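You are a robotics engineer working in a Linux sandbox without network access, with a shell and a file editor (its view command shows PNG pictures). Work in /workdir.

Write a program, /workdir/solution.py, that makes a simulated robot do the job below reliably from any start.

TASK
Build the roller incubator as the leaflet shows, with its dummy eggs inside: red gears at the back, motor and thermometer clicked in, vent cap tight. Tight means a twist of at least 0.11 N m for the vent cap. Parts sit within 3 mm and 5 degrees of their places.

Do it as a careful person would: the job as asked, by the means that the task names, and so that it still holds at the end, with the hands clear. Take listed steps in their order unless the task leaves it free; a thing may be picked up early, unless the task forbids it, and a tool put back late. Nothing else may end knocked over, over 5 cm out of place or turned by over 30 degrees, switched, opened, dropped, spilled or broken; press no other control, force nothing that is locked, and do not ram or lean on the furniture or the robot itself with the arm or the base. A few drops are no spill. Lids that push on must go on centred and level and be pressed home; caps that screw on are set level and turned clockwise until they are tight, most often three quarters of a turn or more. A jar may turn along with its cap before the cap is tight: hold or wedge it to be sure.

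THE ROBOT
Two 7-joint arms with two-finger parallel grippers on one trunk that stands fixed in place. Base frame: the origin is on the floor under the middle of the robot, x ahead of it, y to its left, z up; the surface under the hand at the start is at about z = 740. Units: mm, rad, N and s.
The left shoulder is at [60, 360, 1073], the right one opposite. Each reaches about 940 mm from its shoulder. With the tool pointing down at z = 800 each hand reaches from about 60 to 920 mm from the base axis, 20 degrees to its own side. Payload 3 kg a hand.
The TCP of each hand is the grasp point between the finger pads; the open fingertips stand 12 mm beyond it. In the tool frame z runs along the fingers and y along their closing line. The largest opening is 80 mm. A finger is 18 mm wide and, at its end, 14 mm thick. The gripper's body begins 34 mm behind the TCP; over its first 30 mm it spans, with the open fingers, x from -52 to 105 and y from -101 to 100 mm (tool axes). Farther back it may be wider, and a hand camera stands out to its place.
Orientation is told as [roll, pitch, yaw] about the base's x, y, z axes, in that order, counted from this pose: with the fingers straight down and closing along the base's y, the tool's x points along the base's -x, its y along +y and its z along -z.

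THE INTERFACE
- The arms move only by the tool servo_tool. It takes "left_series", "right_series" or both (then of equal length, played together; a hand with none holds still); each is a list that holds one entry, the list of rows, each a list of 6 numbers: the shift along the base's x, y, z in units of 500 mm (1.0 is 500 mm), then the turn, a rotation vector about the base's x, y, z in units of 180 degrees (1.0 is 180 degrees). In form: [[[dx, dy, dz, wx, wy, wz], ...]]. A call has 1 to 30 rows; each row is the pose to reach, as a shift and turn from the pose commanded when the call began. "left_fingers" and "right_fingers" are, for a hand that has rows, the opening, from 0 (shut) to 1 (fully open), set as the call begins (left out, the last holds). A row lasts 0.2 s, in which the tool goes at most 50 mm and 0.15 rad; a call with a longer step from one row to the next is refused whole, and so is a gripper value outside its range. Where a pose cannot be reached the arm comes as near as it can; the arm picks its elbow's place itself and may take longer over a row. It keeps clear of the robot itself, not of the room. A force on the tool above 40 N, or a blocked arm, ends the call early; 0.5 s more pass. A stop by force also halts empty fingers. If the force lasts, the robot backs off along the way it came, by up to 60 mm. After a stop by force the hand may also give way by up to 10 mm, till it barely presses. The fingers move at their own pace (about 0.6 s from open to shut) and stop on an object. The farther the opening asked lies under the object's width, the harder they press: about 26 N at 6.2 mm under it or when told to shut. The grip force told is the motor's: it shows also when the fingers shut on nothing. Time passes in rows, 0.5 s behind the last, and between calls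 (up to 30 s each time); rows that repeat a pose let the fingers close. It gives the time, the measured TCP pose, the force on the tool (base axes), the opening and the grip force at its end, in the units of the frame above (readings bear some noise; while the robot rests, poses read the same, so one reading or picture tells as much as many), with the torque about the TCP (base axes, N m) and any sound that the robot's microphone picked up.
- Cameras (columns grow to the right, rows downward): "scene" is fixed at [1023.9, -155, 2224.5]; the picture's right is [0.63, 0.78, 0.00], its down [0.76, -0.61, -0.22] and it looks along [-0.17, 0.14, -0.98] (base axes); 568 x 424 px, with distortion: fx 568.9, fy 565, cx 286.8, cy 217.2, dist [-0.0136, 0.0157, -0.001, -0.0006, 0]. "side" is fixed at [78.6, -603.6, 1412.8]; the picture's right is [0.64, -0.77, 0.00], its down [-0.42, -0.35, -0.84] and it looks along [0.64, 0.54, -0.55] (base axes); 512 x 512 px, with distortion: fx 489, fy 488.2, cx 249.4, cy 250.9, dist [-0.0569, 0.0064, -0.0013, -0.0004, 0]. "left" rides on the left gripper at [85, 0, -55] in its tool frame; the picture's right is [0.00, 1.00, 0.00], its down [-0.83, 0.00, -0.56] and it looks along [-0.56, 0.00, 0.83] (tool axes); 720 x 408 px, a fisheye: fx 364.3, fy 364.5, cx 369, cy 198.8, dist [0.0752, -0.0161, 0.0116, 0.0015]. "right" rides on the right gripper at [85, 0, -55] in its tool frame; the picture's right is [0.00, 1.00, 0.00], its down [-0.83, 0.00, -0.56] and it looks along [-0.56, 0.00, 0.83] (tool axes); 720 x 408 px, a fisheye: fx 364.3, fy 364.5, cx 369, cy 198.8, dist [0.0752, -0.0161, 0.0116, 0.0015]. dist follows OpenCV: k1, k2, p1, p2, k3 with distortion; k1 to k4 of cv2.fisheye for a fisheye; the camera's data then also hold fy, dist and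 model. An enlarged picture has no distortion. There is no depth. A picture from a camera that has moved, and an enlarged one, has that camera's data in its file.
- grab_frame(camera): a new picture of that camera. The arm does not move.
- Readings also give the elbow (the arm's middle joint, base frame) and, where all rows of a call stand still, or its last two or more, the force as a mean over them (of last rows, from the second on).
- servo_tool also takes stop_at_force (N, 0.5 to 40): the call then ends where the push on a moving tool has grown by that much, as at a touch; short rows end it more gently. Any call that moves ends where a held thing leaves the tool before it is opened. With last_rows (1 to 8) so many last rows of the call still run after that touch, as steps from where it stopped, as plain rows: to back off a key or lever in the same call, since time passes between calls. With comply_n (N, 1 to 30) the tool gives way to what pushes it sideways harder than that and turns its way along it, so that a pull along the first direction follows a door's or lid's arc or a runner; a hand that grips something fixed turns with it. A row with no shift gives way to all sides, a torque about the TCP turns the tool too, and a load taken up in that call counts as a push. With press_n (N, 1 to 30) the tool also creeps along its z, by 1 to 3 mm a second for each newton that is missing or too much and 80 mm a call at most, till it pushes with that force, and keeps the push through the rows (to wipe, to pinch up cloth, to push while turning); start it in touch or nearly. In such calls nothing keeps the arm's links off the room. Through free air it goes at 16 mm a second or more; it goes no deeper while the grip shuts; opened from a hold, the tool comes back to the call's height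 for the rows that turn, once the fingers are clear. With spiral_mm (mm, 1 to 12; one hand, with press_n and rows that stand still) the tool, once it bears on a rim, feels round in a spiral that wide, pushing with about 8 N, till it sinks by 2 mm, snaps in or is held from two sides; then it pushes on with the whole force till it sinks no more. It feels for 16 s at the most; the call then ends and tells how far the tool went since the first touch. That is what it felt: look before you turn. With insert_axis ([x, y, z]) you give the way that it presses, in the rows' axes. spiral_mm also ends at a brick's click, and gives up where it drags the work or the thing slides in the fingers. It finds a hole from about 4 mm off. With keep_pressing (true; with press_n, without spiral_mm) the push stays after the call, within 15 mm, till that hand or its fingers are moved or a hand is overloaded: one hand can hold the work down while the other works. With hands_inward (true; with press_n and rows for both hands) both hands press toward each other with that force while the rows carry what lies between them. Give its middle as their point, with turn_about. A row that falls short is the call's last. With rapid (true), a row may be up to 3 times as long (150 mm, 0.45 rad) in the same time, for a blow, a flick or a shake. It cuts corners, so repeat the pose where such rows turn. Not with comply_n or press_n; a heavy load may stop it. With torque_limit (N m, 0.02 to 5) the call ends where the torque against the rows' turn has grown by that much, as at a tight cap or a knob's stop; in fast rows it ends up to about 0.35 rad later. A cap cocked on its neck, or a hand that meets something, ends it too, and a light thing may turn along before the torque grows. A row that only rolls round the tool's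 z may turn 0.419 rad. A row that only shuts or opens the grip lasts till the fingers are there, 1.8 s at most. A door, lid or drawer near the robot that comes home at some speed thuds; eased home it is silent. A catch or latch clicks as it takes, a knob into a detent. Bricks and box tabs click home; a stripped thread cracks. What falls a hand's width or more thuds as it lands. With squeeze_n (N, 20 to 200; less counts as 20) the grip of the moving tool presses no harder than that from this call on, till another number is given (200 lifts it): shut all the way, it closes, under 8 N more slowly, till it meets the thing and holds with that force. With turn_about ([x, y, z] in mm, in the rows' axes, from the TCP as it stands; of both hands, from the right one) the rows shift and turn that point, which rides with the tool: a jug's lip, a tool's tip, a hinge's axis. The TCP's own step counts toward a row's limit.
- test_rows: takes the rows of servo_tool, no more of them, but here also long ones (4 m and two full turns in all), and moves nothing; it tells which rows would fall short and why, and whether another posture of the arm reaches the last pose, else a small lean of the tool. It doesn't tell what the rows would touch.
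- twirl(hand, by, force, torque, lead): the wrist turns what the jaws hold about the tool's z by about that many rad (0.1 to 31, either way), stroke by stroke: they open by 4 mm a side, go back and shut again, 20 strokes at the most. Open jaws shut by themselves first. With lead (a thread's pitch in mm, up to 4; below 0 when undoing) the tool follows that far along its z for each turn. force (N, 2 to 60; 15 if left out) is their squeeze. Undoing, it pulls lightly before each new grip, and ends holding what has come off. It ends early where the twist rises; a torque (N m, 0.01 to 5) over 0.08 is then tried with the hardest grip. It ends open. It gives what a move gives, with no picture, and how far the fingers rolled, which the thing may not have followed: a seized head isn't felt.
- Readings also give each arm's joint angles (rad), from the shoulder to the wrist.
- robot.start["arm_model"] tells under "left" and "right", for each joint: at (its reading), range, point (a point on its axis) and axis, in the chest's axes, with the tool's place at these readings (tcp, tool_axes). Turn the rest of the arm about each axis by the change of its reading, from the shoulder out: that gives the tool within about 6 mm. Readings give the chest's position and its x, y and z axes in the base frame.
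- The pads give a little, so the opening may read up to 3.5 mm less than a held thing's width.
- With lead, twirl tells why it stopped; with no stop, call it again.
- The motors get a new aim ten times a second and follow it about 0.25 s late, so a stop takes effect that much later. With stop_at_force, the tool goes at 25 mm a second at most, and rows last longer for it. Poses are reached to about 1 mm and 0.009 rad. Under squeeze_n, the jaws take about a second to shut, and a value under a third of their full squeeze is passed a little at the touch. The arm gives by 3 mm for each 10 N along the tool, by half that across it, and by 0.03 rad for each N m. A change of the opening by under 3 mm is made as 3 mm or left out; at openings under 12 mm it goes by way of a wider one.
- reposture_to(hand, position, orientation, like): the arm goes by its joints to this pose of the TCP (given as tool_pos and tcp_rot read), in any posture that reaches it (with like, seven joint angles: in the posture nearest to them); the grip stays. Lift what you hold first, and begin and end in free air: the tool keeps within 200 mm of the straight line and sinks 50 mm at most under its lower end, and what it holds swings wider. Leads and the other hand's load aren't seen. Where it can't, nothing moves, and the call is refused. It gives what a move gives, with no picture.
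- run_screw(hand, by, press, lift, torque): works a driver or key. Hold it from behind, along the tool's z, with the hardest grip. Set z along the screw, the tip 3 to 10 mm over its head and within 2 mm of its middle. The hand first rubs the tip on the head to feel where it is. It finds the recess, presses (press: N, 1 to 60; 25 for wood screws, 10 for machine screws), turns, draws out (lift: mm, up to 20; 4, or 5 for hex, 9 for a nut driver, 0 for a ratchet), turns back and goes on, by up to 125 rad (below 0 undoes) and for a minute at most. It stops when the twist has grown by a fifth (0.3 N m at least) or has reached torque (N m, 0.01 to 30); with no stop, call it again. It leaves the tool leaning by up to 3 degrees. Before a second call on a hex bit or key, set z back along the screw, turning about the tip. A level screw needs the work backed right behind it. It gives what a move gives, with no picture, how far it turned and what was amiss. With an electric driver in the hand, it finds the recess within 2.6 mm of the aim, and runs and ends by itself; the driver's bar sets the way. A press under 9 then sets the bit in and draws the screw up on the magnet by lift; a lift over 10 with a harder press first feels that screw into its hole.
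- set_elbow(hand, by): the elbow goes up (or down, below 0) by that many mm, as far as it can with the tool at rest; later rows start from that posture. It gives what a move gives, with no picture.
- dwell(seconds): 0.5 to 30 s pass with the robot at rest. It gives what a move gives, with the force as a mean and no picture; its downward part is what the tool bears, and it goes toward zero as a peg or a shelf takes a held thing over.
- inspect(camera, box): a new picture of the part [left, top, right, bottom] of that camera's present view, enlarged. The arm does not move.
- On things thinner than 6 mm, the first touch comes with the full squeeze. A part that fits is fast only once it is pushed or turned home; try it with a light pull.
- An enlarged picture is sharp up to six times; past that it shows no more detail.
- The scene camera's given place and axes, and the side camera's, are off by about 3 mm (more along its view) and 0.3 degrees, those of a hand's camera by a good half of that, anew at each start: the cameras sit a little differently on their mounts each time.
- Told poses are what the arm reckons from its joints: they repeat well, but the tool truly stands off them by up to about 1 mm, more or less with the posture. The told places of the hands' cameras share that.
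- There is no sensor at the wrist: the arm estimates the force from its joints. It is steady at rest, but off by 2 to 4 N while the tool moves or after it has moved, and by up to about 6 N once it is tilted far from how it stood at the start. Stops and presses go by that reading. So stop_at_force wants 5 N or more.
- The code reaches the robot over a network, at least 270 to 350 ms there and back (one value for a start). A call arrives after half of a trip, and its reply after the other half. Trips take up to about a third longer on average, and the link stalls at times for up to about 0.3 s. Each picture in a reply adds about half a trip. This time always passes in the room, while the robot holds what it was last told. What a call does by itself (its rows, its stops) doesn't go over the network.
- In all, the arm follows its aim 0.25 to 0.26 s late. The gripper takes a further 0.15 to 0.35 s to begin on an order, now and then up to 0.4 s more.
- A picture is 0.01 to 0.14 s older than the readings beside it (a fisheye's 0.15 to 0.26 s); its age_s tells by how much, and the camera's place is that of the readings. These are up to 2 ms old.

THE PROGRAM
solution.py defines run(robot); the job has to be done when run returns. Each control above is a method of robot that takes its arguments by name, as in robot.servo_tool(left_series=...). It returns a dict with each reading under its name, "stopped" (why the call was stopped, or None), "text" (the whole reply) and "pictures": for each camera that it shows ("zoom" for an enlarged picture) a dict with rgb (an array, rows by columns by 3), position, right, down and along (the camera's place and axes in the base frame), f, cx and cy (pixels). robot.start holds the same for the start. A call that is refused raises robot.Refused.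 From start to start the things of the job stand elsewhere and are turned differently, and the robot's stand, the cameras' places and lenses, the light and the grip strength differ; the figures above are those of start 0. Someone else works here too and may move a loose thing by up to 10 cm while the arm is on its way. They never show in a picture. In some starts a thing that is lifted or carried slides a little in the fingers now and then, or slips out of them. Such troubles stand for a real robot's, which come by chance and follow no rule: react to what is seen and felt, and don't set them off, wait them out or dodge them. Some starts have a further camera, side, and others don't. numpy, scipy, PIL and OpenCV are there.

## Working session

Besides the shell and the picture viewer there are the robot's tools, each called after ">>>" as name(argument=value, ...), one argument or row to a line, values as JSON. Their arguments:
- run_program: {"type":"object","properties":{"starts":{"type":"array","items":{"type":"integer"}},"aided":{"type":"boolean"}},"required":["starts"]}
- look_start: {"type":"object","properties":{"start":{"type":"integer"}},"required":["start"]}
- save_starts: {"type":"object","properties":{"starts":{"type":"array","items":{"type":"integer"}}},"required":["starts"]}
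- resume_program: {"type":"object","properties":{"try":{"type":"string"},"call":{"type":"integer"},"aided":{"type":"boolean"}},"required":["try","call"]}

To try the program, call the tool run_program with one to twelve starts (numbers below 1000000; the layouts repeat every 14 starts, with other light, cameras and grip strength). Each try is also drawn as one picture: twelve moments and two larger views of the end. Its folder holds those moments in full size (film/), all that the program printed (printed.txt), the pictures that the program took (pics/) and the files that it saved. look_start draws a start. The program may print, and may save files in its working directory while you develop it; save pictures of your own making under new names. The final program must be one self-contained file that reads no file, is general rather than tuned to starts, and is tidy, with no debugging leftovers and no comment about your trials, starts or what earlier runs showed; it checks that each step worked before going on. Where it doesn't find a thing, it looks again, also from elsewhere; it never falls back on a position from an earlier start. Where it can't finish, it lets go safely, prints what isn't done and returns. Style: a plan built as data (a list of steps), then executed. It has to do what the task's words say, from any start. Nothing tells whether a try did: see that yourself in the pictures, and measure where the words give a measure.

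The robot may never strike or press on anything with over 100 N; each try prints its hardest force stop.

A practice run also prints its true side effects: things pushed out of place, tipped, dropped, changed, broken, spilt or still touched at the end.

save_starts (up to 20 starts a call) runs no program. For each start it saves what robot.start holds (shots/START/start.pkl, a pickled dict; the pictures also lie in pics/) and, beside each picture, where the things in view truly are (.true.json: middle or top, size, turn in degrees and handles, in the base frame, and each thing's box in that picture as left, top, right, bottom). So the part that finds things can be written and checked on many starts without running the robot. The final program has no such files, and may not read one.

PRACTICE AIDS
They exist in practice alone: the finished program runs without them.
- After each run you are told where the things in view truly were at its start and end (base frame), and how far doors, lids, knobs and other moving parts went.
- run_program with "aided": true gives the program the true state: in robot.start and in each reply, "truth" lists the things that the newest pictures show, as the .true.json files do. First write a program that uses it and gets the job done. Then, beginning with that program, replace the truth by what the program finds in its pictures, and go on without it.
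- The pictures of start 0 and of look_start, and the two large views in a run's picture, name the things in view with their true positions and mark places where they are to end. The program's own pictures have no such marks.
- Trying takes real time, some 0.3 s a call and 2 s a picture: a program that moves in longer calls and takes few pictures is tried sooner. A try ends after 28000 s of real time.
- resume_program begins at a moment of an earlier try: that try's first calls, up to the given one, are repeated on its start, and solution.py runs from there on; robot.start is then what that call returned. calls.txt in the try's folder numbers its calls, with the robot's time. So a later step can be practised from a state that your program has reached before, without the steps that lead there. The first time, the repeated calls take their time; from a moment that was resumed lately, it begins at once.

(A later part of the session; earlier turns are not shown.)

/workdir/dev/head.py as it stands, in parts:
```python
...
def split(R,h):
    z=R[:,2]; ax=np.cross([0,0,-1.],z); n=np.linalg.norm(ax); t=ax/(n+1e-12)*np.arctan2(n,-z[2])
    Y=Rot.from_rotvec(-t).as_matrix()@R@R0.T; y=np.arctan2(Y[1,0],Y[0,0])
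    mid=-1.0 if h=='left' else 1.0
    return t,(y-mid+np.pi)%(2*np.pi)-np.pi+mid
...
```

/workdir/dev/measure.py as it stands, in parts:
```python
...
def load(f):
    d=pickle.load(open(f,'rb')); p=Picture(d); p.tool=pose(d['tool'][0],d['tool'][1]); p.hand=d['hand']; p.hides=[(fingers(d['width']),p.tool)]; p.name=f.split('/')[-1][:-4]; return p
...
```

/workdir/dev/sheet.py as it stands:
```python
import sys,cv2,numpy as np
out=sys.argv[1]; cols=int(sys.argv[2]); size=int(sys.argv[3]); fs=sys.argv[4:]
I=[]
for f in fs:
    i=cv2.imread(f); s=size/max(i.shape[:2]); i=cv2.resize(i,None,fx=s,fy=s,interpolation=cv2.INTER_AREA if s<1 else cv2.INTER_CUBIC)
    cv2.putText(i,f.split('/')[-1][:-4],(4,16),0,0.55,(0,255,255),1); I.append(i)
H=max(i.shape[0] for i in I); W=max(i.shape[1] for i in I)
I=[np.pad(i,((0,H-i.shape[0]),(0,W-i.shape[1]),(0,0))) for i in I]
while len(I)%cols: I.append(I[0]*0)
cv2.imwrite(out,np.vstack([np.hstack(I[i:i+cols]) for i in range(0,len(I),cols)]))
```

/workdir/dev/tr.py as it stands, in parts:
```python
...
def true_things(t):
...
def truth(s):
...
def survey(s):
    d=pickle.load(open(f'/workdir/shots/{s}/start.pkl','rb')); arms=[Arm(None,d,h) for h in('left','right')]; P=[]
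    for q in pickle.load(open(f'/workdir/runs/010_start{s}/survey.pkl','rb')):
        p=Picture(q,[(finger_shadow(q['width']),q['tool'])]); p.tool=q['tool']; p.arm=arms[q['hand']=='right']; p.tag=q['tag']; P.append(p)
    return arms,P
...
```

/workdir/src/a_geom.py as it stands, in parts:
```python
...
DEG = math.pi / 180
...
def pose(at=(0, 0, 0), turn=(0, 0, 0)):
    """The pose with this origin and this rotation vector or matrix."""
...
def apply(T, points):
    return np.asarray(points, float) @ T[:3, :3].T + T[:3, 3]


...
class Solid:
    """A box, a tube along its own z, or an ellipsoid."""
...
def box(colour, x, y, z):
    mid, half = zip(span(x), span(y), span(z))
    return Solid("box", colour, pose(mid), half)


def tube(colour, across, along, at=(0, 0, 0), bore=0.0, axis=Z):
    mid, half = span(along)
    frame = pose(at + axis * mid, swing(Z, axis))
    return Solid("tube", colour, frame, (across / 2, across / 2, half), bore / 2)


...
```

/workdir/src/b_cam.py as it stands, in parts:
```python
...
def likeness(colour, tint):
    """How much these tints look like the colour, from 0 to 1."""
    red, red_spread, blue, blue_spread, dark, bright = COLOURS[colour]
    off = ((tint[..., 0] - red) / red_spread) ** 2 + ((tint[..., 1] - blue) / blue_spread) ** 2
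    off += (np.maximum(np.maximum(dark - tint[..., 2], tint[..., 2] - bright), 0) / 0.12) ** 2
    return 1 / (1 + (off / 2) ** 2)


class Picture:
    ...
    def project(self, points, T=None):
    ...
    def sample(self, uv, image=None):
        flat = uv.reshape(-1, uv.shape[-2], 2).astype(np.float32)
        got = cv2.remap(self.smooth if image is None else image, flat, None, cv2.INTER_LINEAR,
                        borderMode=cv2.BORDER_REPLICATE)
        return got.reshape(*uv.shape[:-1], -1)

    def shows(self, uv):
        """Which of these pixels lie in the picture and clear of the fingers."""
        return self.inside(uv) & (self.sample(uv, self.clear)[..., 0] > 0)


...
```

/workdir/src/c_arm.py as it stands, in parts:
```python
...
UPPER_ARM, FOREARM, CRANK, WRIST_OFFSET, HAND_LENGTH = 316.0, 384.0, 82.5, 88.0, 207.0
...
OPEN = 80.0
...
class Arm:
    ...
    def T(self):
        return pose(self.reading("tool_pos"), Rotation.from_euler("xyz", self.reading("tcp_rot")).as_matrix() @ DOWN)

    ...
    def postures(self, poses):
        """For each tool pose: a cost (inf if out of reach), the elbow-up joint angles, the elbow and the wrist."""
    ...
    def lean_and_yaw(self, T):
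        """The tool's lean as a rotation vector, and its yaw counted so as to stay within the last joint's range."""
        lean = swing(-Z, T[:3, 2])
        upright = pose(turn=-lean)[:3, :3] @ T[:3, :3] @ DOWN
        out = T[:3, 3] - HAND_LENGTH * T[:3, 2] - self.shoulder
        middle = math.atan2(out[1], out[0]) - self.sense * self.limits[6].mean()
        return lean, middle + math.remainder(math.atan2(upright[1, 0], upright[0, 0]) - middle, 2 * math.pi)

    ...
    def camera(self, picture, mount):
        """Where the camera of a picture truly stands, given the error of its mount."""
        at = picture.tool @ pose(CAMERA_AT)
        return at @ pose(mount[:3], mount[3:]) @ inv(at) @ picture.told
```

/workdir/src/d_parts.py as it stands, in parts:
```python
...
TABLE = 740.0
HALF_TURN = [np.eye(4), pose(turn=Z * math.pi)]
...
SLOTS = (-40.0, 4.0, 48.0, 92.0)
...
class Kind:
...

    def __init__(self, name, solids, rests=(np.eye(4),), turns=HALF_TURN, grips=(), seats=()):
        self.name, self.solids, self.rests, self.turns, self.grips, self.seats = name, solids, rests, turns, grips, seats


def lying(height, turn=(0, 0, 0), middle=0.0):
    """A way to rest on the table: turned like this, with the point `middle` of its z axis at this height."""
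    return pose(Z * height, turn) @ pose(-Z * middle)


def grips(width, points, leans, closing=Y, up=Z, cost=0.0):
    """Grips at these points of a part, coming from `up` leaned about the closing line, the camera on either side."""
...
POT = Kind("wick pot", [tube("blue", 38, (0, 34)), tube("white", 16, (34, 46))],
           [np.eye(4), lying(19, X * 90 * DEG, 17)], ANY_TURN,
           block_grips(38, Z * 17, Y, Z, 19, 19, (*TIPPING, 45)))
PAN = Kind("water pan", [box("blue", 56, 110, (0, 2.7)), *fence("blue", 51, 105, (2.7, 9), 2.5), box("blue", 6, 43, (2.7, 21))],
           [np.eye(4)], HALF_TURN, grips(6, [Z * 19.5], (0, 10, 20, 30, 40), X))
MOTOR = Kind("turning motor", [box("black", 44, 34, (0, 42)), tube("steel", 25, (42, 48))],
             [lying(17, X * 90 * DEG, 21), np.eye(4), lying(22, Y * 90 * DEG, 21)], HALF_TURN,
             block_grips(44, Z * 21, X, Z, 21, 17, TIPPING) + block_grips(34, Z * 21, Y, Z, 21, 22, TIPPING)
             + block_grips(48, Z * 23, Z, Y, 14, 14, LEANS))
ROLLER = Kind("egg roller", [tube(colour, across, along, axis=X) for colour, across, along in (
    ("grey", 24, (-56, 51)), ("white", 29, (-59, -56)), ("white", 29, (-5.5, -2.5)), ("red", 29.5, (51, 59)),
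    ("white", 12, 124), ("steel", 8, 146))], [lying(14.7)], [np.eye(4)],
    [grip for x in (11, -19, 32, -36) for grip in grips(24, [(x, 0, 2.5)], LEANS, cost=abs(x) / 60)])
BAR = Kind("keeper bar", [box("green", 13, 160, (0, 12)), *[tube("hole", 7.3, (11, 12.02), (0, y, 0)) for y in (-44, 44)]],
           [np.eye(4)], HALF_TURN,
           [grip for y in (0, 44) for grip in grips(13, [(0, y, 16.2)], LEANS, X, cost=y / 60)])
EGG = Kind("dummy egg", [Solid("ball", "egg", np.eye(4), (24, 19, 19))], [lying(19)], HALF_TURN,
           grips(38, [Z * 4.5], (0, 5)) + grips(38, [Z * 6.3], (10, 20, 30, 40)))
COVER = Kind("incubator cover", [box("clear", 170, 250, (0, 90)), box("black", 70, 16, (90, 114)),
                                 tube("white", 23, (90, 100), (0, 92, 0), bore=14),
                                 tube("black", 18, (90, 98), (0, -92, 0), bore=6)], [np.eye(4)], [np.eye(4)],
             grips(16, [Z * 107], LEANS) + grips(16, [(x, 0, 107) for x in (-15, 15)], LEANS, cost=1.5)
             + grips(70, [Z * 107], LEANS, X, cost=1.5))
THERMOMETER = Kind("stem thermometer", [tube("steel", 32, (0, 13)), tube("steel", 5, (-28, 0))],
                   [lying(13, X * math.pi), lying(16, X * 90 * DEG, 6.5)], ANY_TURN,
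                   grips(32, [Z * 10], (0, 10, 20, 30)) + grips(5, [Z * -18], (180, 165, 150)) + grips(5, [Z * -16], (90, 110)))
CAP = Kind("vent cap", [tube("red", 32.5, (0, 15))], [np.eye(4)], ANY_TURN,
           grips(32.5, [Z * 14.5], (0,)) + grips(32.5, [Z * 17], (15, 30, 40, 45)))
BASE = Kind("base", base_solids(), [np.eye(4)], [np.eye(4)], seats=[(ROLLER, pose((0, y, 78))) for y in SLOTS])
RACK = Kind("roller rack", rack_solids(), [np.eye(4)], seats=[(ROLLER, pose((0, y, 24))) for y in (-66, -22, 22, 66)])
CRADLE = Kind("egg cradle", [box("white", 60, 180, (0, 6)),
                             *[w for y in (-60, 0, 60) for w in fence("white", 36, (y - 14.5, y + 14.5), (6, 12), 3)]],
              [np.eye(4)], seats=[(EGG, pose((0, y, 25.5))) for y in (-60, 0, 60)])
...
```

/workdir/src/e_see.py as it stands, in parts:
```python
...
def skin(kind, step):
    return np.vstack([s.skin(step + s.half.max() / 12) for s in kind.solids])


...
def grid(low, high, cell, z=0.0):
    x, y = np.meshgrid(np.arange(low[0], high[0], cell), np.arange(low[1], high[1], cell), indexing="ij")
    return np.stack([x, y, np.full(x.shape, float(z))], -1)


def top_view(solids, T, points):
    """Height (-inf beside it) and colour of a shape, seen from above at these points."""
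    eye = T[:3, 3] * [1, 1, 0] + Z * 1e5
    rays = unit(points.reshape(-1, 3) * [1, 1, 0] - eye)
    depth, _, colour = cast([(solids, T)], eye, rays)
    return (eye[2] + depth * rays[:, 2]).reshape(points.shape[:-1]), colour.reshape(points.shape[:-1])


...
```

```bash
cd /workdir; export OMP_NUM_THREADS=1 OPENBLAS_NUM_THREADS=1; cat > src/f_plan.py <<'E'


# ---------------------------------------------------------------- room to move, and routes

MAP_LOW, MAP_HIGH = np.array([300, -780]), np.array([1150, 820])
TALL = TABLE + 280
STEEPEST = 57 * DEG
HAND = np.vstack([s.skin(12) for s in (
    box("white", 42, 202, (-50, -34)), box("white", 60, 202, (-100, -50)), box("black", (-52, -27), 34, (-84, -44)),
    box("white", (30, 87), 26, (-95, -70)), Solid("box", "black", pose((91.5, 0, -64.5), Y * -34 * DEG), (13, 13, 12)),
    tube("white", 88, (-140, -105)))])

# How far each finger opens beyond the thing, how much room it wants beside it (mm), and what that costs.
OPENINGS = ((10, 6, 0.0), (5, 3, 0.4), (2.5, 2, 1.2))

Hop = namedtuple("Hop", "cost arm grip pick pick_play put put_play last")


class Thing:
    def __init__(self, kind, T):
        self.kind, self.T, self.done, self.drawn = kind, T, False, None

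    @property
    def body(self):
        return self.kind.solids, self.T

    def patch(self):
        """The corner cell and the heights of this thing on the map."""
        if self.drawn is None or self.drawn[0] is not self.T:
            points = apply(self.T, skin(self.kind, 10))
            low = np.maximum(np.floor(points.min(0)[:2]) - 2, MAP_LOW)
            heights = top_view(*self.body, grid(low, points.max(0) + 2, 1.0))[0]
            self.drawn = self.T, (low - MAP_LOW).astype(int), heights.astype(np.float32)
        return self.drawn[1:]


def finger_points(width, play=0.0):
    """Points on the fingers in the tool's frame, as they sweep from this width outward by `play`."""
    rings = ((12, 9, 14), (3, 9, 14), (-6, 9, 14), (-12, 10.5, 18), (-18, 10.5, 22), (-24, 10.5, 26), (-34, 10.5, 26))
    return np.array([(x, s * (width / 2 + y), z) for z, half, thick in rings for s in (-1, 1)
                     for x in (-half, 0, half) for y in np.linspace(0, thick + play, 4)])


def spread_over(poses, points):
    """These points of a frame, at each of the poses."""
    return points @ poses[:, :3, :3].transpose(0, 2, 1) + poses[:, None, :3, 3]


def cells(points):
    index = np.clip(np.round(points[..., :2] - MAP_LOW), 0, MAP_HIGH - MAP_LOW - 1).astype(int)
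    return index[..., 0], index[..., 1]


def ground_map(pictures, things):
    """The map without the things: the table top, TALL where something unknown may stand, nan in open air."""
    floor = grid(MAP_LOW, MAP_HIGH, 5.0, TABLE)
    known = cv2.dilate(np.uint8(Relief(np.full(MAP_HIGH - MAP_LOW, TABLE, np.float32), things).height > TABLE)[::5, ::5],
                       np.ones((9, 9), np.uint8))
    votes = seen = 0
    for picture in pictures:
        uv = picture.project(floor)
        seen = seen + picture.shows(uv)
        votes = votes + picture.shows(uv) * (likeness("table", picture.sample(uv, picture.tint)) > 0.5)
    labels = cv2.connectedComponents(cv2.morphologyEx(np.uint8(votes > seen / 2), cv2.MORPH_OPEN, np.ones((3, 3))) | known)[1]
    top = np.zeros(labels.shape, np.uint8)
    cv2.fillConvexPoly(top, cv2.convexHull(np.argwhere(labels == np.bincount(labels[known > 0]).argmax())[:, ::-1]), 1)
    strange = cv2.morphologyEx(np.uint8((votes < 1) & (known == 0)) & top, cv2.MORPH_OPEN, np.ones((3, 3)))
    _, labels, sizes, _ = cv2.connectedComponentsWithStats(strange)
    ground = np.where(strange, np.where(sizes[labels, cv2.CC_STAT_AREA] > 300, TALL, TABLE + 50), TABLE)
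    beside = cv2.dilate(top, np.ones((21, 21), np.uint8))
    in_front = (np.cumsum(top, 0) == 0) & beside.any(0)
    ground = np.where(top, ground, np.where(in_front | (np.cumsum(top, 1) % top.sum(1, keepdims=True).clip(1) == 0)
                                            & (beside > 0) & top.any(1, keepdims=True), np.nan, TALL))
    return np.kron(ground, np.ones((5, 5))).astype(np.float32)


class Relief:
    """How high things stand over each square millimetre."""

    def __init__(self, ground, things):
        self.height, self.grown = np.nan_to_num(ground, nan=TABLE), {}
        for thing in things:
            (i, j), patch = thing.patch()
            part = self.height[i:i + patch.shape[0], j:j + patch.shape[1]]
            np.maximum(part, patch[:part.shape[0], :part.shape[1]], out=part)
        self.room = cv2.distanceTransform(np.uint8((self.height <= TABLE) & ~np.isnan(ground)), cv2.DIST_L2, 5)

    def above(self, points, margin):
        """How far these points lie above all that stands within `margin` beside them."""
        if margin not in self.grown:
            shape = cv2.MORPH_ELLIPSE if margin < 8 else cv2.MORPH_RECT
            self.grown[margin] = cv2.dilate(self.height, cv2.getStructuringElement(shape, (2 * margin + 1,) * 2))
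        return points[..., 2] - self.grown[margin][cells(points)]

    def clearance(self, poses, points, margin):
        """For each pose, the least of `above` over these points of its frame."""
        return np.concatenate([self.above(spread_over(poses[i:i + 500], points), margin).min(1)
                               for i in range(0, len(poses) + 1, 500)])

    def effort(self, arm, tools):
        """The cost of each tool pose; inf where the arm can't reach it or more than its fingers would touch."""
        cost, angles, elbow, wrist = arm.postures(tools)
        links = np.stack([tools[:, :3, 3] - HAND_LENGTH * tools[:, :3, 2], wrist, (2 * wrist + elbow) / 3], 1)
        cost[self.above(links, 45).min(1) < 75] = np.inf
        fit = np.flatnonzero(np.isfinite(cost))
        cost[fit] += np.where(self.clearance(tools[fit], HAND, 5) > 3, 0, np.inf)
        fit = np.flatnonzero(np.isfinite(cost))
        cost[fit] += 0.8 * (self.clearance(tools[fit], HAND, 14) < 5)
        return cost + 0.1 * np.abs(angles[:, 6]) + 3 * (1 + tools[:, 2, 2])

    def holds(self, arms, kind, places):
        """By place, arm and grip: the cost of holding the thing there, its best turn, and the fingers' play."""
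        tools = np.array(places)[:, None, None] @ np.array(kind.turns) @ np.array([g.T for g in kind.grips])[:, None]
        widths = np.broadcast_to(np.array([g.width for g in kind.grips])[:, None], tools.shape[:3])
        upright = (np.abs(tools[..., 2, 1]) < 0.2) & (tools[..., 2, 2] < -math.cos(STEEPEST))
        fingers, play = np.full(tools.shape[:3], np.inf), np.zeros(tools.shape[:3])
        for width in np.unique(widths):
            left = upright & (widths == width)
            for extra, margin, cost in OPENINGS[::-1]:
                extra = min(extra, (OPEN - width) / 2)
                left[left] = self.clearance(tools[left], finger_points(width, extra), margin) > 1
                fingers[left], play[left] = cost, extra
        costs, free = np.stack([fingers] * len(arms), 1), np.isfinite(fingers)
        for k, arm in enumerate(arms):
            costs[:, k][free] += np.concatenate([self.effort(arm, tools[free][i:i + 4000]) for i in range(0, free.sum() + 1, 4000)])
        turn = costs.argmin(-1)
        return costs.min(-1), turn, np.take_along_axis(play[:, None], turn[..., None], -1)[..., 0]

    def stations(self, arms, kind, count=8):
        """Places on the bare table where a thing can be put down to be gripped anew."""
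        spots = grid(MAP_LOW, MAP_HIGH, 20.0, TABLE).reshape(-1, 3)
        far = np.sort([np.linalg.norm((spots - arm.shoulder)[:, :2], axis=1) for arm in arms], 0)
        room = self.room[cells(spots)]
        worth = np.minimum(room, 90) - np.maximum(far[0] - 720, 0) / 2 + 15 * (far[1] < 780)
        worth[room < kind.solids[0].half[:2].min() + 20] = -np.inf
        places, points = [], skin(kind, 10)
        for _ in range(count):
            spot = spots[worth.argmax()]
            worth[np.linalg.norm(spots - spot, axis=1) < 90] = -np.inf
            for rest in kind.rests[:2]:
                sweep = 360 // len(kind.turns) if abs(rest[2, 2]) > 0.99 else 360
                places += [pose(spot, Z * yaw * DEG) @ rest for yaw in range(0, sweep, 15)]
        return [T for T in places if self.room[cells(apply(T, points))].min() > 10]

    def route(self, arms, kind, start, goal, stations=()):
        """The first hop of the cheapest way from start to goal by way of any stations; None if there is none."""
        places = [start, goal, *stations]
        costs, turn, play = self.holds(arms, kind, places)
        if kind.twisted:
            costs[1][:, [g.T[2, 2] > -0.999 for g in kind.grips]] = np.inf
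        to_go = np.where(np.arange(len(places)) == 1, 0, np.inf)
        for _ in range(4):
            onward = costs[1:] + to_go[1:, None, None]
            total = costs + onward.min(0) + [g.cost + 3 for g in kind.grips]
            to_go = np.minimum(to_go, total.min((1, 2)))
        if not np.isfinite(to_go[0]):
            return None
        a, g = np.unravel_index(total[0].argmin(), total[0].shape)
        end = 1 + onward[:, a, g].argmin()
        return Hop(to_go[0], arms[a], kind.grips[g], kind.turns[turn[0, a, g]], play[0, a, g],
                   places[end] @ kind.turns[turn[end, a, g]], play[end, a, g], end == 1)
E
python3 - <<'E'
import re
p='/workdir/src/d_parts.py'; s=open(p).read()
s=s.replace('''turns=HALF_TURN, grips=(), seats=()):
        self.name, self.solids, self.rests, self.turns, self.grips, self.seats = name, solids, rests, turns, grips, seats
''','''turns=HALF_TURN, grips=(), seats=(), twisted=False):
        self.name, self.solids, self.rests, self.turns = name, solids, rests, turns
        self.grips, self.seats, self.twisted = grips, seats, twisted
''')
s=s.replace('''grips(32.5, [Z * 17], (15, 30, 40, 45)))''','''grips(32.5, [Z * 17], (15, 30, 40, 45)), twisted=True)''')
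s=s.replace('''grips(32, [Z * 10], (0, 10, 20, 30)) + grips(5, [Z * -18], (180, 165, 150)) + grips(5, [Z * -16], (90, 110)))''',
'''grips(32, [Z * 10], (0, 10, 20, 30)) + grips(32, [(4, 0, 9)], (40, 50, 55, 60)) + grips(32, [(4, 0, 6.5)], (70, 90, 110))
                   + grips(32, [(4.5, 0, -3)], (125, 135, 150)) + grips(32, [Z * -2], (180,)))''')
open(p,'w').write(s)
E
cat >> dev/tr.py <<'E'
BASE_Y={9:-5,11:-5,3:95,7:95,8:145}
def true_world(s):
    t=truth(s); W=[Thing(BASE,pose((763,BASE_Y.get(s%14,45),TABLE)))]+[Thing(k,T) for k,T in true_things(t)]
    for o in t:
        if 'stem' in o['name'] and o['tilt']<170:
            W.append(Thing(THERMOMETER,pose((*o['centre'][:2],o['centre'][2]-16),Z*{0:0.5,1:-1.7}[s%14])@lying(16,X*90*DEG,-7.5)))
    for part,holder in((ROLLER,RACK),(EGG,CRADLE)):
        Q=[w for w in W if w.kind is part]; c=np.array([w.T[:3,3] for w in Q]); d=c[c[:,1].argmax()]-c[c[:,1].argmin()]
        H=pose((*c.mean(0)[:2],TABLE),Z*math.atan2(-d[0],d[1])); W.append(Thing(holder,H))
        for i,w in enumerate(sorted(Q,key=lambda w:w.T[1,3])): w.T=H@holder.seats[i][1]@HALF_TURN[part is ROLLER and i==1]
    return W
def true_ground(s):
    g=np.full(MAP_HIGH-MAP_LOW,TALL,np.float32); y=BASE_Y.get(s%14,45)
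    g[:,150:1510]=np.nan; g[245:,200:1460]=TABLE; g[635:,780+y-200:780+y+200]=TALL; g[790:]=TALL
    return g
GOALS=[(POT,(-45,-92,40)),(PAN,(-8,26,40)),(MOTOR,(45,-92,40))]+[(ROLLER,(0,y,78)) for y in SLOTS]+[(BAR,(68,26,85)),(BAR,(-68,26,85))]+[(EGG,p) for p in((-30.5,70,99.8),(24.3,26,99.8),(-30.5,-18,99.8))]+[(COVER,(0,0,40)),(THERMOMETER,(0,-92,138)),(CAP,(0,92,134))]
E
cat > /tmp/p1.py <<'E'
exec(open('/workdir/dev/tr.py').read())
for s in map(int,sys.argv[1:]):
    d=pickle.load(open(f'/workdir/shots/{s}/start.pkl','rb')); arms=[Arm(None,d,h) for h in('left','right')]
    W=true_world(s); G=true_ground(s); line=f'{s}:'; t0=time.time()
    for kind,p in GOALS:
        goal=W[0].T@pose(p); C=[w for w in W if w.kind is kind and not w.done]
        if not C: line+=f' | {kind.name} none'; continue
        line+=' | '+kind.name.split()[-1][:4]
        for it in range(5):
            hops=[]
            for w in C:
                R=Relief(G,[x for x in W if x is not w]); h=R.route(arms,kind,w.T,goal)
                if h: hops.append((h,w))
            if not hops or min(h.cost for h,w in hops)>10:
                for w in C:
                    R=Relief(G,[x for x in W if x is not w]); h=R.route(arms,kind,w.T,goal,R.stations(arms,kind))
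                    if h: hops.append((h,w))
            if not hops: line+=' FAIL'; w=C[0]; break
            h,w=min(hops,key=lambda x:x[0].cost); C=[w]
            ln=lambda T:f'{math.copysign(math.acos(min(1,-T[2,2])),-T[2,0])/DEG:.0f}'
            line+=f' {h.arm.name[0]}{ln(w.T@h.pick@h.grip.T)}>{ln(h.put@h.grip.T)}'+f'[{h.cost:.0f}]'*bool(h.cost>6)
            w.T=h.put
            if h.last: break
        w.T=goal; w.done=True
    print(line,f'{time.time()-t0:.0f}s',flush=True)
E
(python3 /tmp/p1.py 0 1 2 3 4 5 6 > /tmp/a.txt 2>&1 &  python3 /tmp/p1.py 7 8 9 10 11 12 13 > /tmp/b.txt 2>&1; wait); cat /tmp/a.txt /tmp/b.txt
```

```text
0: | pot r-0>-0 | pan l-0>-0 | moto r35>-55[6] | roll r10>10 | roll r10>10[6] | roll r10>10[9] r-20>-20 | roll FAIL | bar FAIL | bar r-0>-0 | egg r10>10 | egg r20>20 | egg r5>5 | cove l10>10 | ther FAIL | cap l-0>-0 7s
1: | pot r-0>-0 | pan FAIL | moto r-0>-0[9] r-55>35 | roll r10>10 | roll r10>10[6] | roll r10>10[9] r-20>-20 | roll FAIL | bar FAIL | bar r10>10 | egg r20>20 | egg r-20>-20 | egg l30>30 | cove l-0>-0 | ther r-50>40 | cap FAIL 7s
2: | pot r-0>-0 | pan l-0>-0 | moto r-30>-30[11] r-55>35 | roll r10>10 | roll r10>10[6] | roll r10>10[9] r-20>-20 | roll FAIL | bar FAIL | bar FAIL | egg r20>20 | egg r20>20 | egg FAIL | cove l20>20 | ther FAIL | cap l-0>-0 10s
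3: | pot r-0>-0 | pan l-0>-0 | moto FAIL | roll r10>10 | roll r10>10[7] | roll r10>10[10] r-20>-20[6] | roll FAIL | bar FAIL | bar r-0>-0 | egg l20>20 | egg l30>30[8] | egg r10>10 | cove l40>40[11] l-0>-0 | ther FAIL | cap l-0>-0 10s
4: | pot r-0>-0 | pan l10>10 | moto r-50>40 | roll r10>10 | roll r10>10[6] | roll r-0>-0[8] l-0>-0 | roll FAIL | bar FAIL | bar FAIL | egg r20>20 | egg r-20>-20 | egg r5>5 | cove l-0>-0 | ther FAIL | cap l-0>-0 7s
5: | pot r-0>-0 | pan FAIL | moto r-0>-0[9] r-50>40 | roll r10>10 | roll r10>10[6] | roll r10>10[9] r-20>-20 | roll FAIL | bar FAIL | bar l10>10 | egg r20>20 | egg r20>20 | egg FAIL | cove FAIL | ther FAIL | cap l-0>-0 10s
6: | pot r-0>-0 | pan l-0>-0 | moto r35>-55[7] | roll r10>10 | roll r10>10[6] | roll r10>10[6] | roll r10>10[8] l-0>-0 | bar FAIL | bar r-0>-0 | egg r20>20 | egg r20>20 | egg r5>5 | cove l30>30[10] l-0>-0 | ther FAIL | cap l30>30[8] l-0>-0 5s
7: | pot r-0>-0 | pan l-40>-40[9] l-0>-0 | moto r35>-55[6] | roll r10>10 | roll r10>10[7] | roll r10>10[9] l-0>-0 | roll r10>10[9] l-10>-10 | bar FAIL | bar l-0>-0 | egg l20>20 | egg r-30>-30[7] | egg FAIL | cove l40>40[7] | ther FAIL | cap l-0>-0 8s
8: | pot r10>10 | pan l-0>-0 | moto r35>-55[10] r-20>-20 | roll r20>20[6] | roll r10>10[11] r20>20[6] | roll FAIL | roll FAIL | bar FAIL | bar FAIL | egg l5>5 | egg l20>20 | egg r-30>-30 | cove l30>30[7] | ther FAIL | cap l-0>-0 13s
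9: | pot r-0>-0 | pan FAIL | moto r35>-55 | roll r10>10 | roll r10>10 | roll r10>10[6] | roll r10>10[9] r-20>-20 | bar FAIL | bar r-0>-0 | egg r-20>-20 | egg r20>20 | egg FAIL | cove l10>10 | ther FAIL | cap l-0>-0 5s
10: | pot r-0>-0 | pan l-0>-0 | moto r20>20[9] r-50>40 | roll r10>10 | roll r10>10[6] | roll r10>10[9] r-20>-20 | roll FAIL | bar FAIL | bar FAIL | egg r10>10 | egg l20>20 | egg r5>5 | cove l10>10 | ther FAIL | cap l-0>-0 8s
11: | pot r-30>-30 | pan l-0>-0 | moto r-0>-0[8] r-50>40 | roll r10>10 | roll r10>10 | roll r10>10 | roll r20>20[9] l-0>-0 | bar FAIL | bar r-0>-0 | egg r10>10 | egg r-20>-20 | egg r-0>-0 | cove l10>10 | ther FAIL | cap l30>30[9] l-0>-0 7s
12: | pot r-0>-0 | pan l-0>-0 | moto r10>10[9] r-55>35 | roll r10>10 | roll r10>10 | roll r10>10[7] | roll r-0>-0[10] l20>20 | bar FAIL | bar r-0>-0 | egg r20>20 | egg r20>20 | egg r5>5 | cove l10>10 | ther FAIL | cap l-15>-15[8] l-0>-0 6s
13: | pot r20>20 | pan l-0>-0 | moto r-35>55[7] | roll r10>10 | roll r10>10 | roll r10>10[7] | roll r10>10[9] r-20>-20[6] | bar FAIL | bar l-0>-0 | egg r-20>-20 | egg l20>20 | egg r5>5 | cove l20>20[8] l10>10 | ther FAIL | cap l-0>-0 5s
```

```bash
cd /workdir; export OMP_NUM_THREADS=1 OPENBLAS_NUM_THREADS=1; cat >> dev/tr.py <<'E'
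def why(R,arms,kind,T,tag='',limit=14):
    tools=(T@np.array(kind.turns)@np.array([g.T for g in kind.grips])[:,None]); out=[]
    for gi,g in enumerate(kind.grips):
        for t in tools[gi]:
            if abs(t[2,1])>0.2 or t[2,2]>-math.cos(STEEPEST): continue
            f=R.clearance(t[None],finger_points(g.width,2.5),2)[0]; h=R.clearance(t[None],HAND,5)[0]
            for a in arms:
                c,q,el,wr=a.postures(t[None]); L=R.above(np.array([t[:3,3]-207*t[:3,2],wr[0],(2*wr[0]+el[0])/3]),45).min()-75
                d=np.linalg.norm(wr[0]-a.shoulder)
                out.append((int(f<=1)+int(h<=3)+int(L<0)+int(not np.isfinite(c[0])),d,f"{a.name[0]} g{gi} at{g.T[:3,3].round()} lean{math.copysign(math.acos(min(1,-t[2,2])),-t[2,0])/DEG:.0f} yaw{a.lean_and_yaw(t)[1]/DEG:.0f} fing{f:.1f} hand{h:.1f} link{L:.0f} ik{c[0]:.1f} d{d:.0f} q7 {q[0,6]:.1f}"))
    print(tag,kind.name,T[:3,3]); [print('   ',o[2]) for o in sorted(out,key=lambda o:o[0]+max(o[1]-712,0)/30)[:limit]]
def setup(s,done=0):
    d=pickle.load(open(f'/workdir/shots/{s}/start.pkl','rb')); arms=[Arm(None,d,h) for h in('left','right')]
    W=true_world(s)
    for kind,p in GOALS[:done]:
        w=[w for w in W if w.kind is kind and not w.done][0]; w.T=W[0].T@pose(p); w.done=True
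    return arms,W,true_ground(s)
E
cat > /tmp/p2.py <<'E'
exec(open('/workdir/dev/tr.py').read())
def show(s,k,start=True,goal=True,n=8):
    arms,W,G=setup(s,k); kind,p=GOALS[k]; w=[w for w in W if w.kind is kind and not w.done][0]; R=Relief(G,[x for x in W if x is not w])
    if start: why(R,arms,kind,w.T,f'{s} start',n)
    if goal: why(R,arms,kind,W[0].T@pose(p),f'{s} goal',n)
show(0,6,False); show(0,7,False); show(2,13); show(1,1,True,False); show(2,11,False); show(1,14,True,False)
E
python3 /tmp/p2.py
```

```text
0 goal egg roller [763. 137. 818.]
    l g0 at[11.  0.  2.] lean-0 yaw0 fing6.5 hand22.0 link118 ik0.0 d661 q7 0.3
    l g1 at[11.  0.  2.] lean-0 yaw-180 fing6.5 hand22.0 link118 ik0.0 d661 q7 -2.9
    l g2 at[11.  0.  2.] lean-10 yaw0 fing4.5 hand20.3 link115 ik0.7 d696 q7 0.3
    l g3 at[11.  0.  2.] lean10 yaw-180 fing4.5 hand20.3 link115 ik0.7 d696 q7 -2.9
    l g4 at[11.  0.  2.] lean10 yaw0 fing2.9 hand19.7 link101 ik0.0 d630 q7 0.3
    l g5 at[11.  0.  2.] lean-10 yaw-180 fing2.9 hand19.7 link101 ik0.0 d630 q7 -2.9
    l g18 at[-19.   0.   2.] lean-0 yaw0 fing6.5 hand22.0 link118 ik0.0 d633 q7 0.3
    l g19 at[-19.   0.   2.] lean-0 yaw-180 fing6.5 hand22.0 link118 ik0.0 d633 q7 -2.9
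0 goal keeper bar [831.  71. 825.]
    l g10 at[ 0.  0. 16.] lean-30 yaw90 fing1.3 hand-159.9 link113 ik1.4 d710 q7 1.5
    l g11 at[ 0.  0. 16.] lean30 yaw-90 fing1.3 hand-159.9 link113 ik1.4 d710 q7 -1.6
    l g12 at[ 0.  0. 16.] lean30 yaw-90 fing1.3 hand-159.9 link113 ik1.4 d710 q7 -1.6
    l g13 at[ 0.  0. 16.] lean-30 yaw90 fing1.3 hand-159.9 link113 ik1.4 d710 q7 1.5
    l g14 at[ 0.  0. 16.] lean-40 yaw90 fing1.2 hand-166.3 link95 ik1.2 d705 q7 1.5
    l g15 at[ 0.  0. 16.] lean40 yaw-90 fing1.2 hand-166.3 link95 ik1.2 d705 q7 -1.6
    l g16 at[ 0.  0. 16.] lean40 yaw-90 fing1.2 hand-166.3 link95 ik1.2 d705 q7 -1.6
    l g17 at[ 0.  0. 16.] lean-40 yaw90 fing1.2 hand-166.3 link95 ik1.2 d705 q7 1.5
2 start stem thermometer [564. 337. 753.]
    l g25 at[ 4.  0. -3.] lean-45 yaw0 fing1.2 hand10.3 link87 ik0.0 d603 q7 0.1
    l g25 at[ 4.  0. -3.] lean-45 yaw-15 fing1.2 hand10.3 link72 ik0.0 d600 q7 -0.2
    l g25 at[ 4.  0. -3.] lean-45 yaw-30 fing1.2 hand10.3 link87 ik0.0 d590 q7 -0.2
    l g25 at[ 4.  0. -3.] lean-45 yaw-45 fing1.2 hand10.3 link87 ik0.0 d570 q7 -0.4
    l g25 at[ 4.  0. -3.] lean-45 yaw-75 fing1.2 hand10.3 link87 ik0.0 d514 q7 -0.6
    l g25 at[ 4.  0. -3.] lean-45 yaw-90 fing1.2 hand10.3 link87 ik0.0 d487 q7 -0.6
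    r g25 at[ 4.  0. -3.] lean-45 yaw270 fing1.2 hand10.3 link78 ik1.5 d703 q7 1.7
    l g25 at[ 4.  0. -3.] lean-45 yaw-105 fing1.2 hand10.3 link87 ik0.0 d460 q7 -0.6
2 goal stem thermometer [763. -47. 878.]
    r g0 at[ 0.  0. 10.] lean-0 yaw0 fing6.0 hand28.0 link142 ik0.1 d682 q7 0.5
    r g0 at[ 0.  0. 10.] lean-0 yaw15 fing6.0 hand28.0 link142 ik0.1 d682 q7 0.3
    r g0 at[ 0.  0. 10.] lean-0 yaw30 fing6.0 hand28.0 link142 ik0.1 d682 q7 -0.2
    r g0 at[ 0.  0. 10.] lean-0 yaw45 fing6.0 hand44.0 link142 ik0.1 d682 q7 -0.4
    r g0 at[ 0.  0. 10.] lean-0 yaw60 fing6.0 hand44.0 link142 ik0.1 d682 q7 -0.6
    r g0 at[ 0.  0. 10.] lean-0 yaw75 fing6.0 hand44.0 link142 ik0.1 d682 q7 -0.8
    r g0 at[ 0.  0. 10.] lean-0 yaw90 fing6.0 hand44.0 link142 ik0.1 d682 q7 -1.2
    r g0 at[ 0.  0. 10.] lean-0 yaw105 fing6.0 hand44.0 link142 ik0.1 d682 q7 -1.4
1 start water pan [613. 425. 740.]
    l g0 at[ 0.  0. 20.] lean-0 yaw-90 fing7.5 hand-44.5 link152 ik0.0 d481 q7 -1.6
    l g0 at[ 0.  0. 20.] lean-0 yaw90 fing7.5 hand-44.5 link152 ik0.3 d481 q7 1.5
    l g1 at[ 0.  0. 20.] lean-0 yaw90 fing7.5 hand-44.5 link152 ik0.3 d481 q7 1.5
    l g1 at[ 0.  0. 20.] lean-0 yaw-90 fing7.5 hand-44.5 link152 ik0.0 d481 q7 -1.6
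    l g2 at[ 0.  0. 20.] lean-10 yaw-90 fing6.1 hand-41.4 link148 ik0.0 d480 q7 -1.4
    l g2 at[ 0.  0. 20.] lean-10 yaw90 fing6.1 hand-48.7 link148 ik0.0 d489 q7 1.1
    l g3 at[ 0.  0. 20.] lean10 yaw90 fing6.1 hand-41.4 link148 ik0.7 d480 q7 1.7
    l g3 at[ 0.  0. 20.] lean10 yaw-90 fing6.1 hand-48.7 link148 ik0.0 d489 q7 -2.0
2 goal dummy egg [732.5  27.  839.8]
    l g0 at[0. 0. 4.] lean-0 yaw0 fing2.3 hand19.5 link119 ik0.0 d663 q7 0.5
    r g0 at[0. 0. 4.] lean-0 yaw0 fing2.3 hand19.5 link119 ik0.3 d688 q7 0.5
    l g0 at[0. 0. 4.] lean-0 yaw-180 fing2.3 hand19.5 link119 ik0.0 d663 q7 -2.7
    r g0 at[0. 0. 4.] lean-0 yaw180 fing2.3 hand19.5 link119 ik0.3 d688 q7 -2.7
    l g1 at[0. 0. 4.] lean-0 yaw-180 fing2.3 hand19.5 link119 ik0.0 d663 q7 -2.7
    r g1 at[0. 0. 4.] lean-0 yaw180 fing2.3 hand19.5 link119 ik0.3 d688 q7 -2.7
    l g1 at[0. 0. 4.] lean-0 yaw-0 fing2.3 hand19.5 link119 ik0.0 d663 q7 0.5
    r g1 at[0. 0. 4.] lean-0 yaw-0 fing2.3 hand19.5 link119 ik0.3 d688 q7 0.5
1 start vent cap [910. 153. 740.]
    l g6 at[ 0.  0. 17.] lean-40 yaw-180 fing2.0 hand-167.2 link-73 ik1.8 d711 q7 -2.5
    l g7 at[ 0.  0. 17.] lean40 yaw-0 fing2.0 hand-138.2 link-73 ik1.8 d711 q7 0.7
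    l g8 at[ 0.  0. 17.] lean-45 yaw-180 fing2.2 hand-163.6 link-52 ik1.8 d710 q7 -2.3
    l g9 at[ 0.  0. 17.] lean45 yaw-0 fing2.2 hand-147.1 link-52 ik1.8 d710 q7 0.9
    l g6 at[ 0.  0. 17.] lean-40 yaw-195 fing-266.4 hand-168.1 link-95 ik1.7 d708 q7 -3.3
    l g7 at[ 0.  0. 17.] lean40 yaw-30 fing-272.2 hand-237.0 link-79 ik1.9 d712 q7 -0.8
    l g7 at[ 0.  0. 17.] lean40 yaw-15 fing-266.4 hand-138.2 link-95 ik1.7 d708 q7 -0.2
    l g8 at[ 0.  0. 17.] lean-45 yaw-195 fing-265.1 hand-165.3 link-103 ik1.7 d706 q7 -3.3
```

```bash
cd /workdir; export OMP_NUM_THREADS=1 OPENBLAS_NUM_THREADS=1; cat > /tmp/f2.py <<'E'
exec(open('/workdir/dev/tr.py').read())
cal=pickle.load(open('/workdir/dev/cal.pkl','rb')); ims=[]
for s in (0,1,8,11):
    arms,P=survey(s)
    for a,m in zip(arms,cal[s][1]): a.mount=m
    for p in P: p.T=p.arm.camera(p,p.arm.mount)
    t=time.time(); G=ground_map(P,true_world(s)); print(time.time()-t)
    R=Relief(G,true_world(s)); im=np.clip((R.height-TABLE)*1.5+40,0,255).astype(np.uint8); im[np.isnan(G)]=0
    ims.append(im[::-2,::-2]); tall=np.argwhere(G[500:700,300:1300]>=TALL)+[500,300]+MAP_LOW; print(s,tall.min(0),tall.max(0))
    print([o for o in truth(s) if 'leaf' in o['name']])
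cv2.imwrite('/tmp/f2.png',np.vstack([np.hstack(ims[:2]),np.hstack(ims[2:])]))
from scipy.optimize import least_squares
d=pickle.load(open('/workdir/shots/0/start.pkl','rb'))
for k in ('scene','side'): cv2.imwrite(f'/tmp/{k}.png',cv2.resize(d['pictures'][k]['rgb'][:,:,::-1],None,fx=1.5,fy=1.5))
E
python3 /tmp/f2.py; python3 dev/sheet.py /tmp/f3.png 2 800 /tmp/scene.png /tmp/side.png
```

```text
0.23399591445922852Traceback (most recent call last):
  File "/tmp/f2.py", line 9, in <module>
    ims.append(im[::-2,::-2]); tall=np.argwhere(G[500:700,300:1300]>=TALL)+[500,300]+MAP_LOW; print(s,tall.min(0),tall.max(0))
                                                                                                      ~~~~~~~~^^^
    return umr_minimum(a, axis, None, out, keepdims, initial, where)
ValueError: zero-size array to reduction operation minimum which has no identity
[ WARN:0@0.007] global loadsave.cpp:275 findDecoder imread_('/tmp/scene.png'): can't open/read file: check file path/integrity
Traceback (most recent call last):
  File "/workdir/dev/sheet.py", line 5, in <module>
    i=cv2.imread(f); s=size/max(i.shape[:2]); i=cv2.resize(i,None,fx=s,fy=s,interpolation=cv2.INTER_AREA if s<1 else cv2.INTER_CUBIC)
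                                ^^^^^^^
AttributeError: 'NoneType' object has no attribute 'shape'
```

View /tmp/f2.png

```text
The path /tmp/f2.png does not exist. Please provide a valid path.
```

View /tmp/f3.png

```text
The path /tmp/f3.png does not exist. Please provide a valid path.
```

```bash
cd /workdir; export OMP_NUM_THREADS=1 OPENBLAS_NUM_THREADS=1; cat > /tmp/f2.py <<'E'
exec(open('/workdir/dev/tr.py').read())
cal=pickle.load(open('/workdir/dev/cal.pkl','rb')); ims=[]
for s in (0,1,8,11):
    arms,P=survey(s)
    for a,m in zip(arms,cal[s][1]): a.mount=m
    for p in P: p.T=p.arm.camera(p,p.arm.mount)
    floor = grid(MAP_LOW, MAP_HIGH, 2.5, TABLE); votes=seen=0
    for picture in P:
        uv = picture.project(floor)
        seen = seen + picture.shows(uv)
        votes = votes + picture.shows(uv) * (likeness("table", picture.sample(uv, picture.tint)) > 0.5)
    im=np.stack([(seen==0)*255,votes/np.maximum(seen,1)*255,(votes>0)*255],-1).astype(np.uint8)
    ims.append(im[::-1,::-1])
cv2.imwrite('/tmp/f2.png',np.vstack([np.hstack(ims[:2]),np.hstack(ims[2:])]))
d=pickle.load(open('/workdir/shots/0/start.pkl','rb'))
for k in ('scene','side'): cv2.imwrite(f'/tmp/{k}.png',cv2.resize(d['pictures'][k]['rgb'][:,:,::-1],None,fx=1.5,fy=1.5))
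E
python3 /tmp/f2.py; python3 -c "
import cv2,numpy as np
a=cv2.imread('/tmp/scene.png');b=cv2.imread('/tmp/side.png')
cv2.imwrite('/tmp/f3.png',np.hstack([np.pad(a,((0,768-a.shape[0]),(0,0),(0,0))),b]))"
```

```text
(no output)
```

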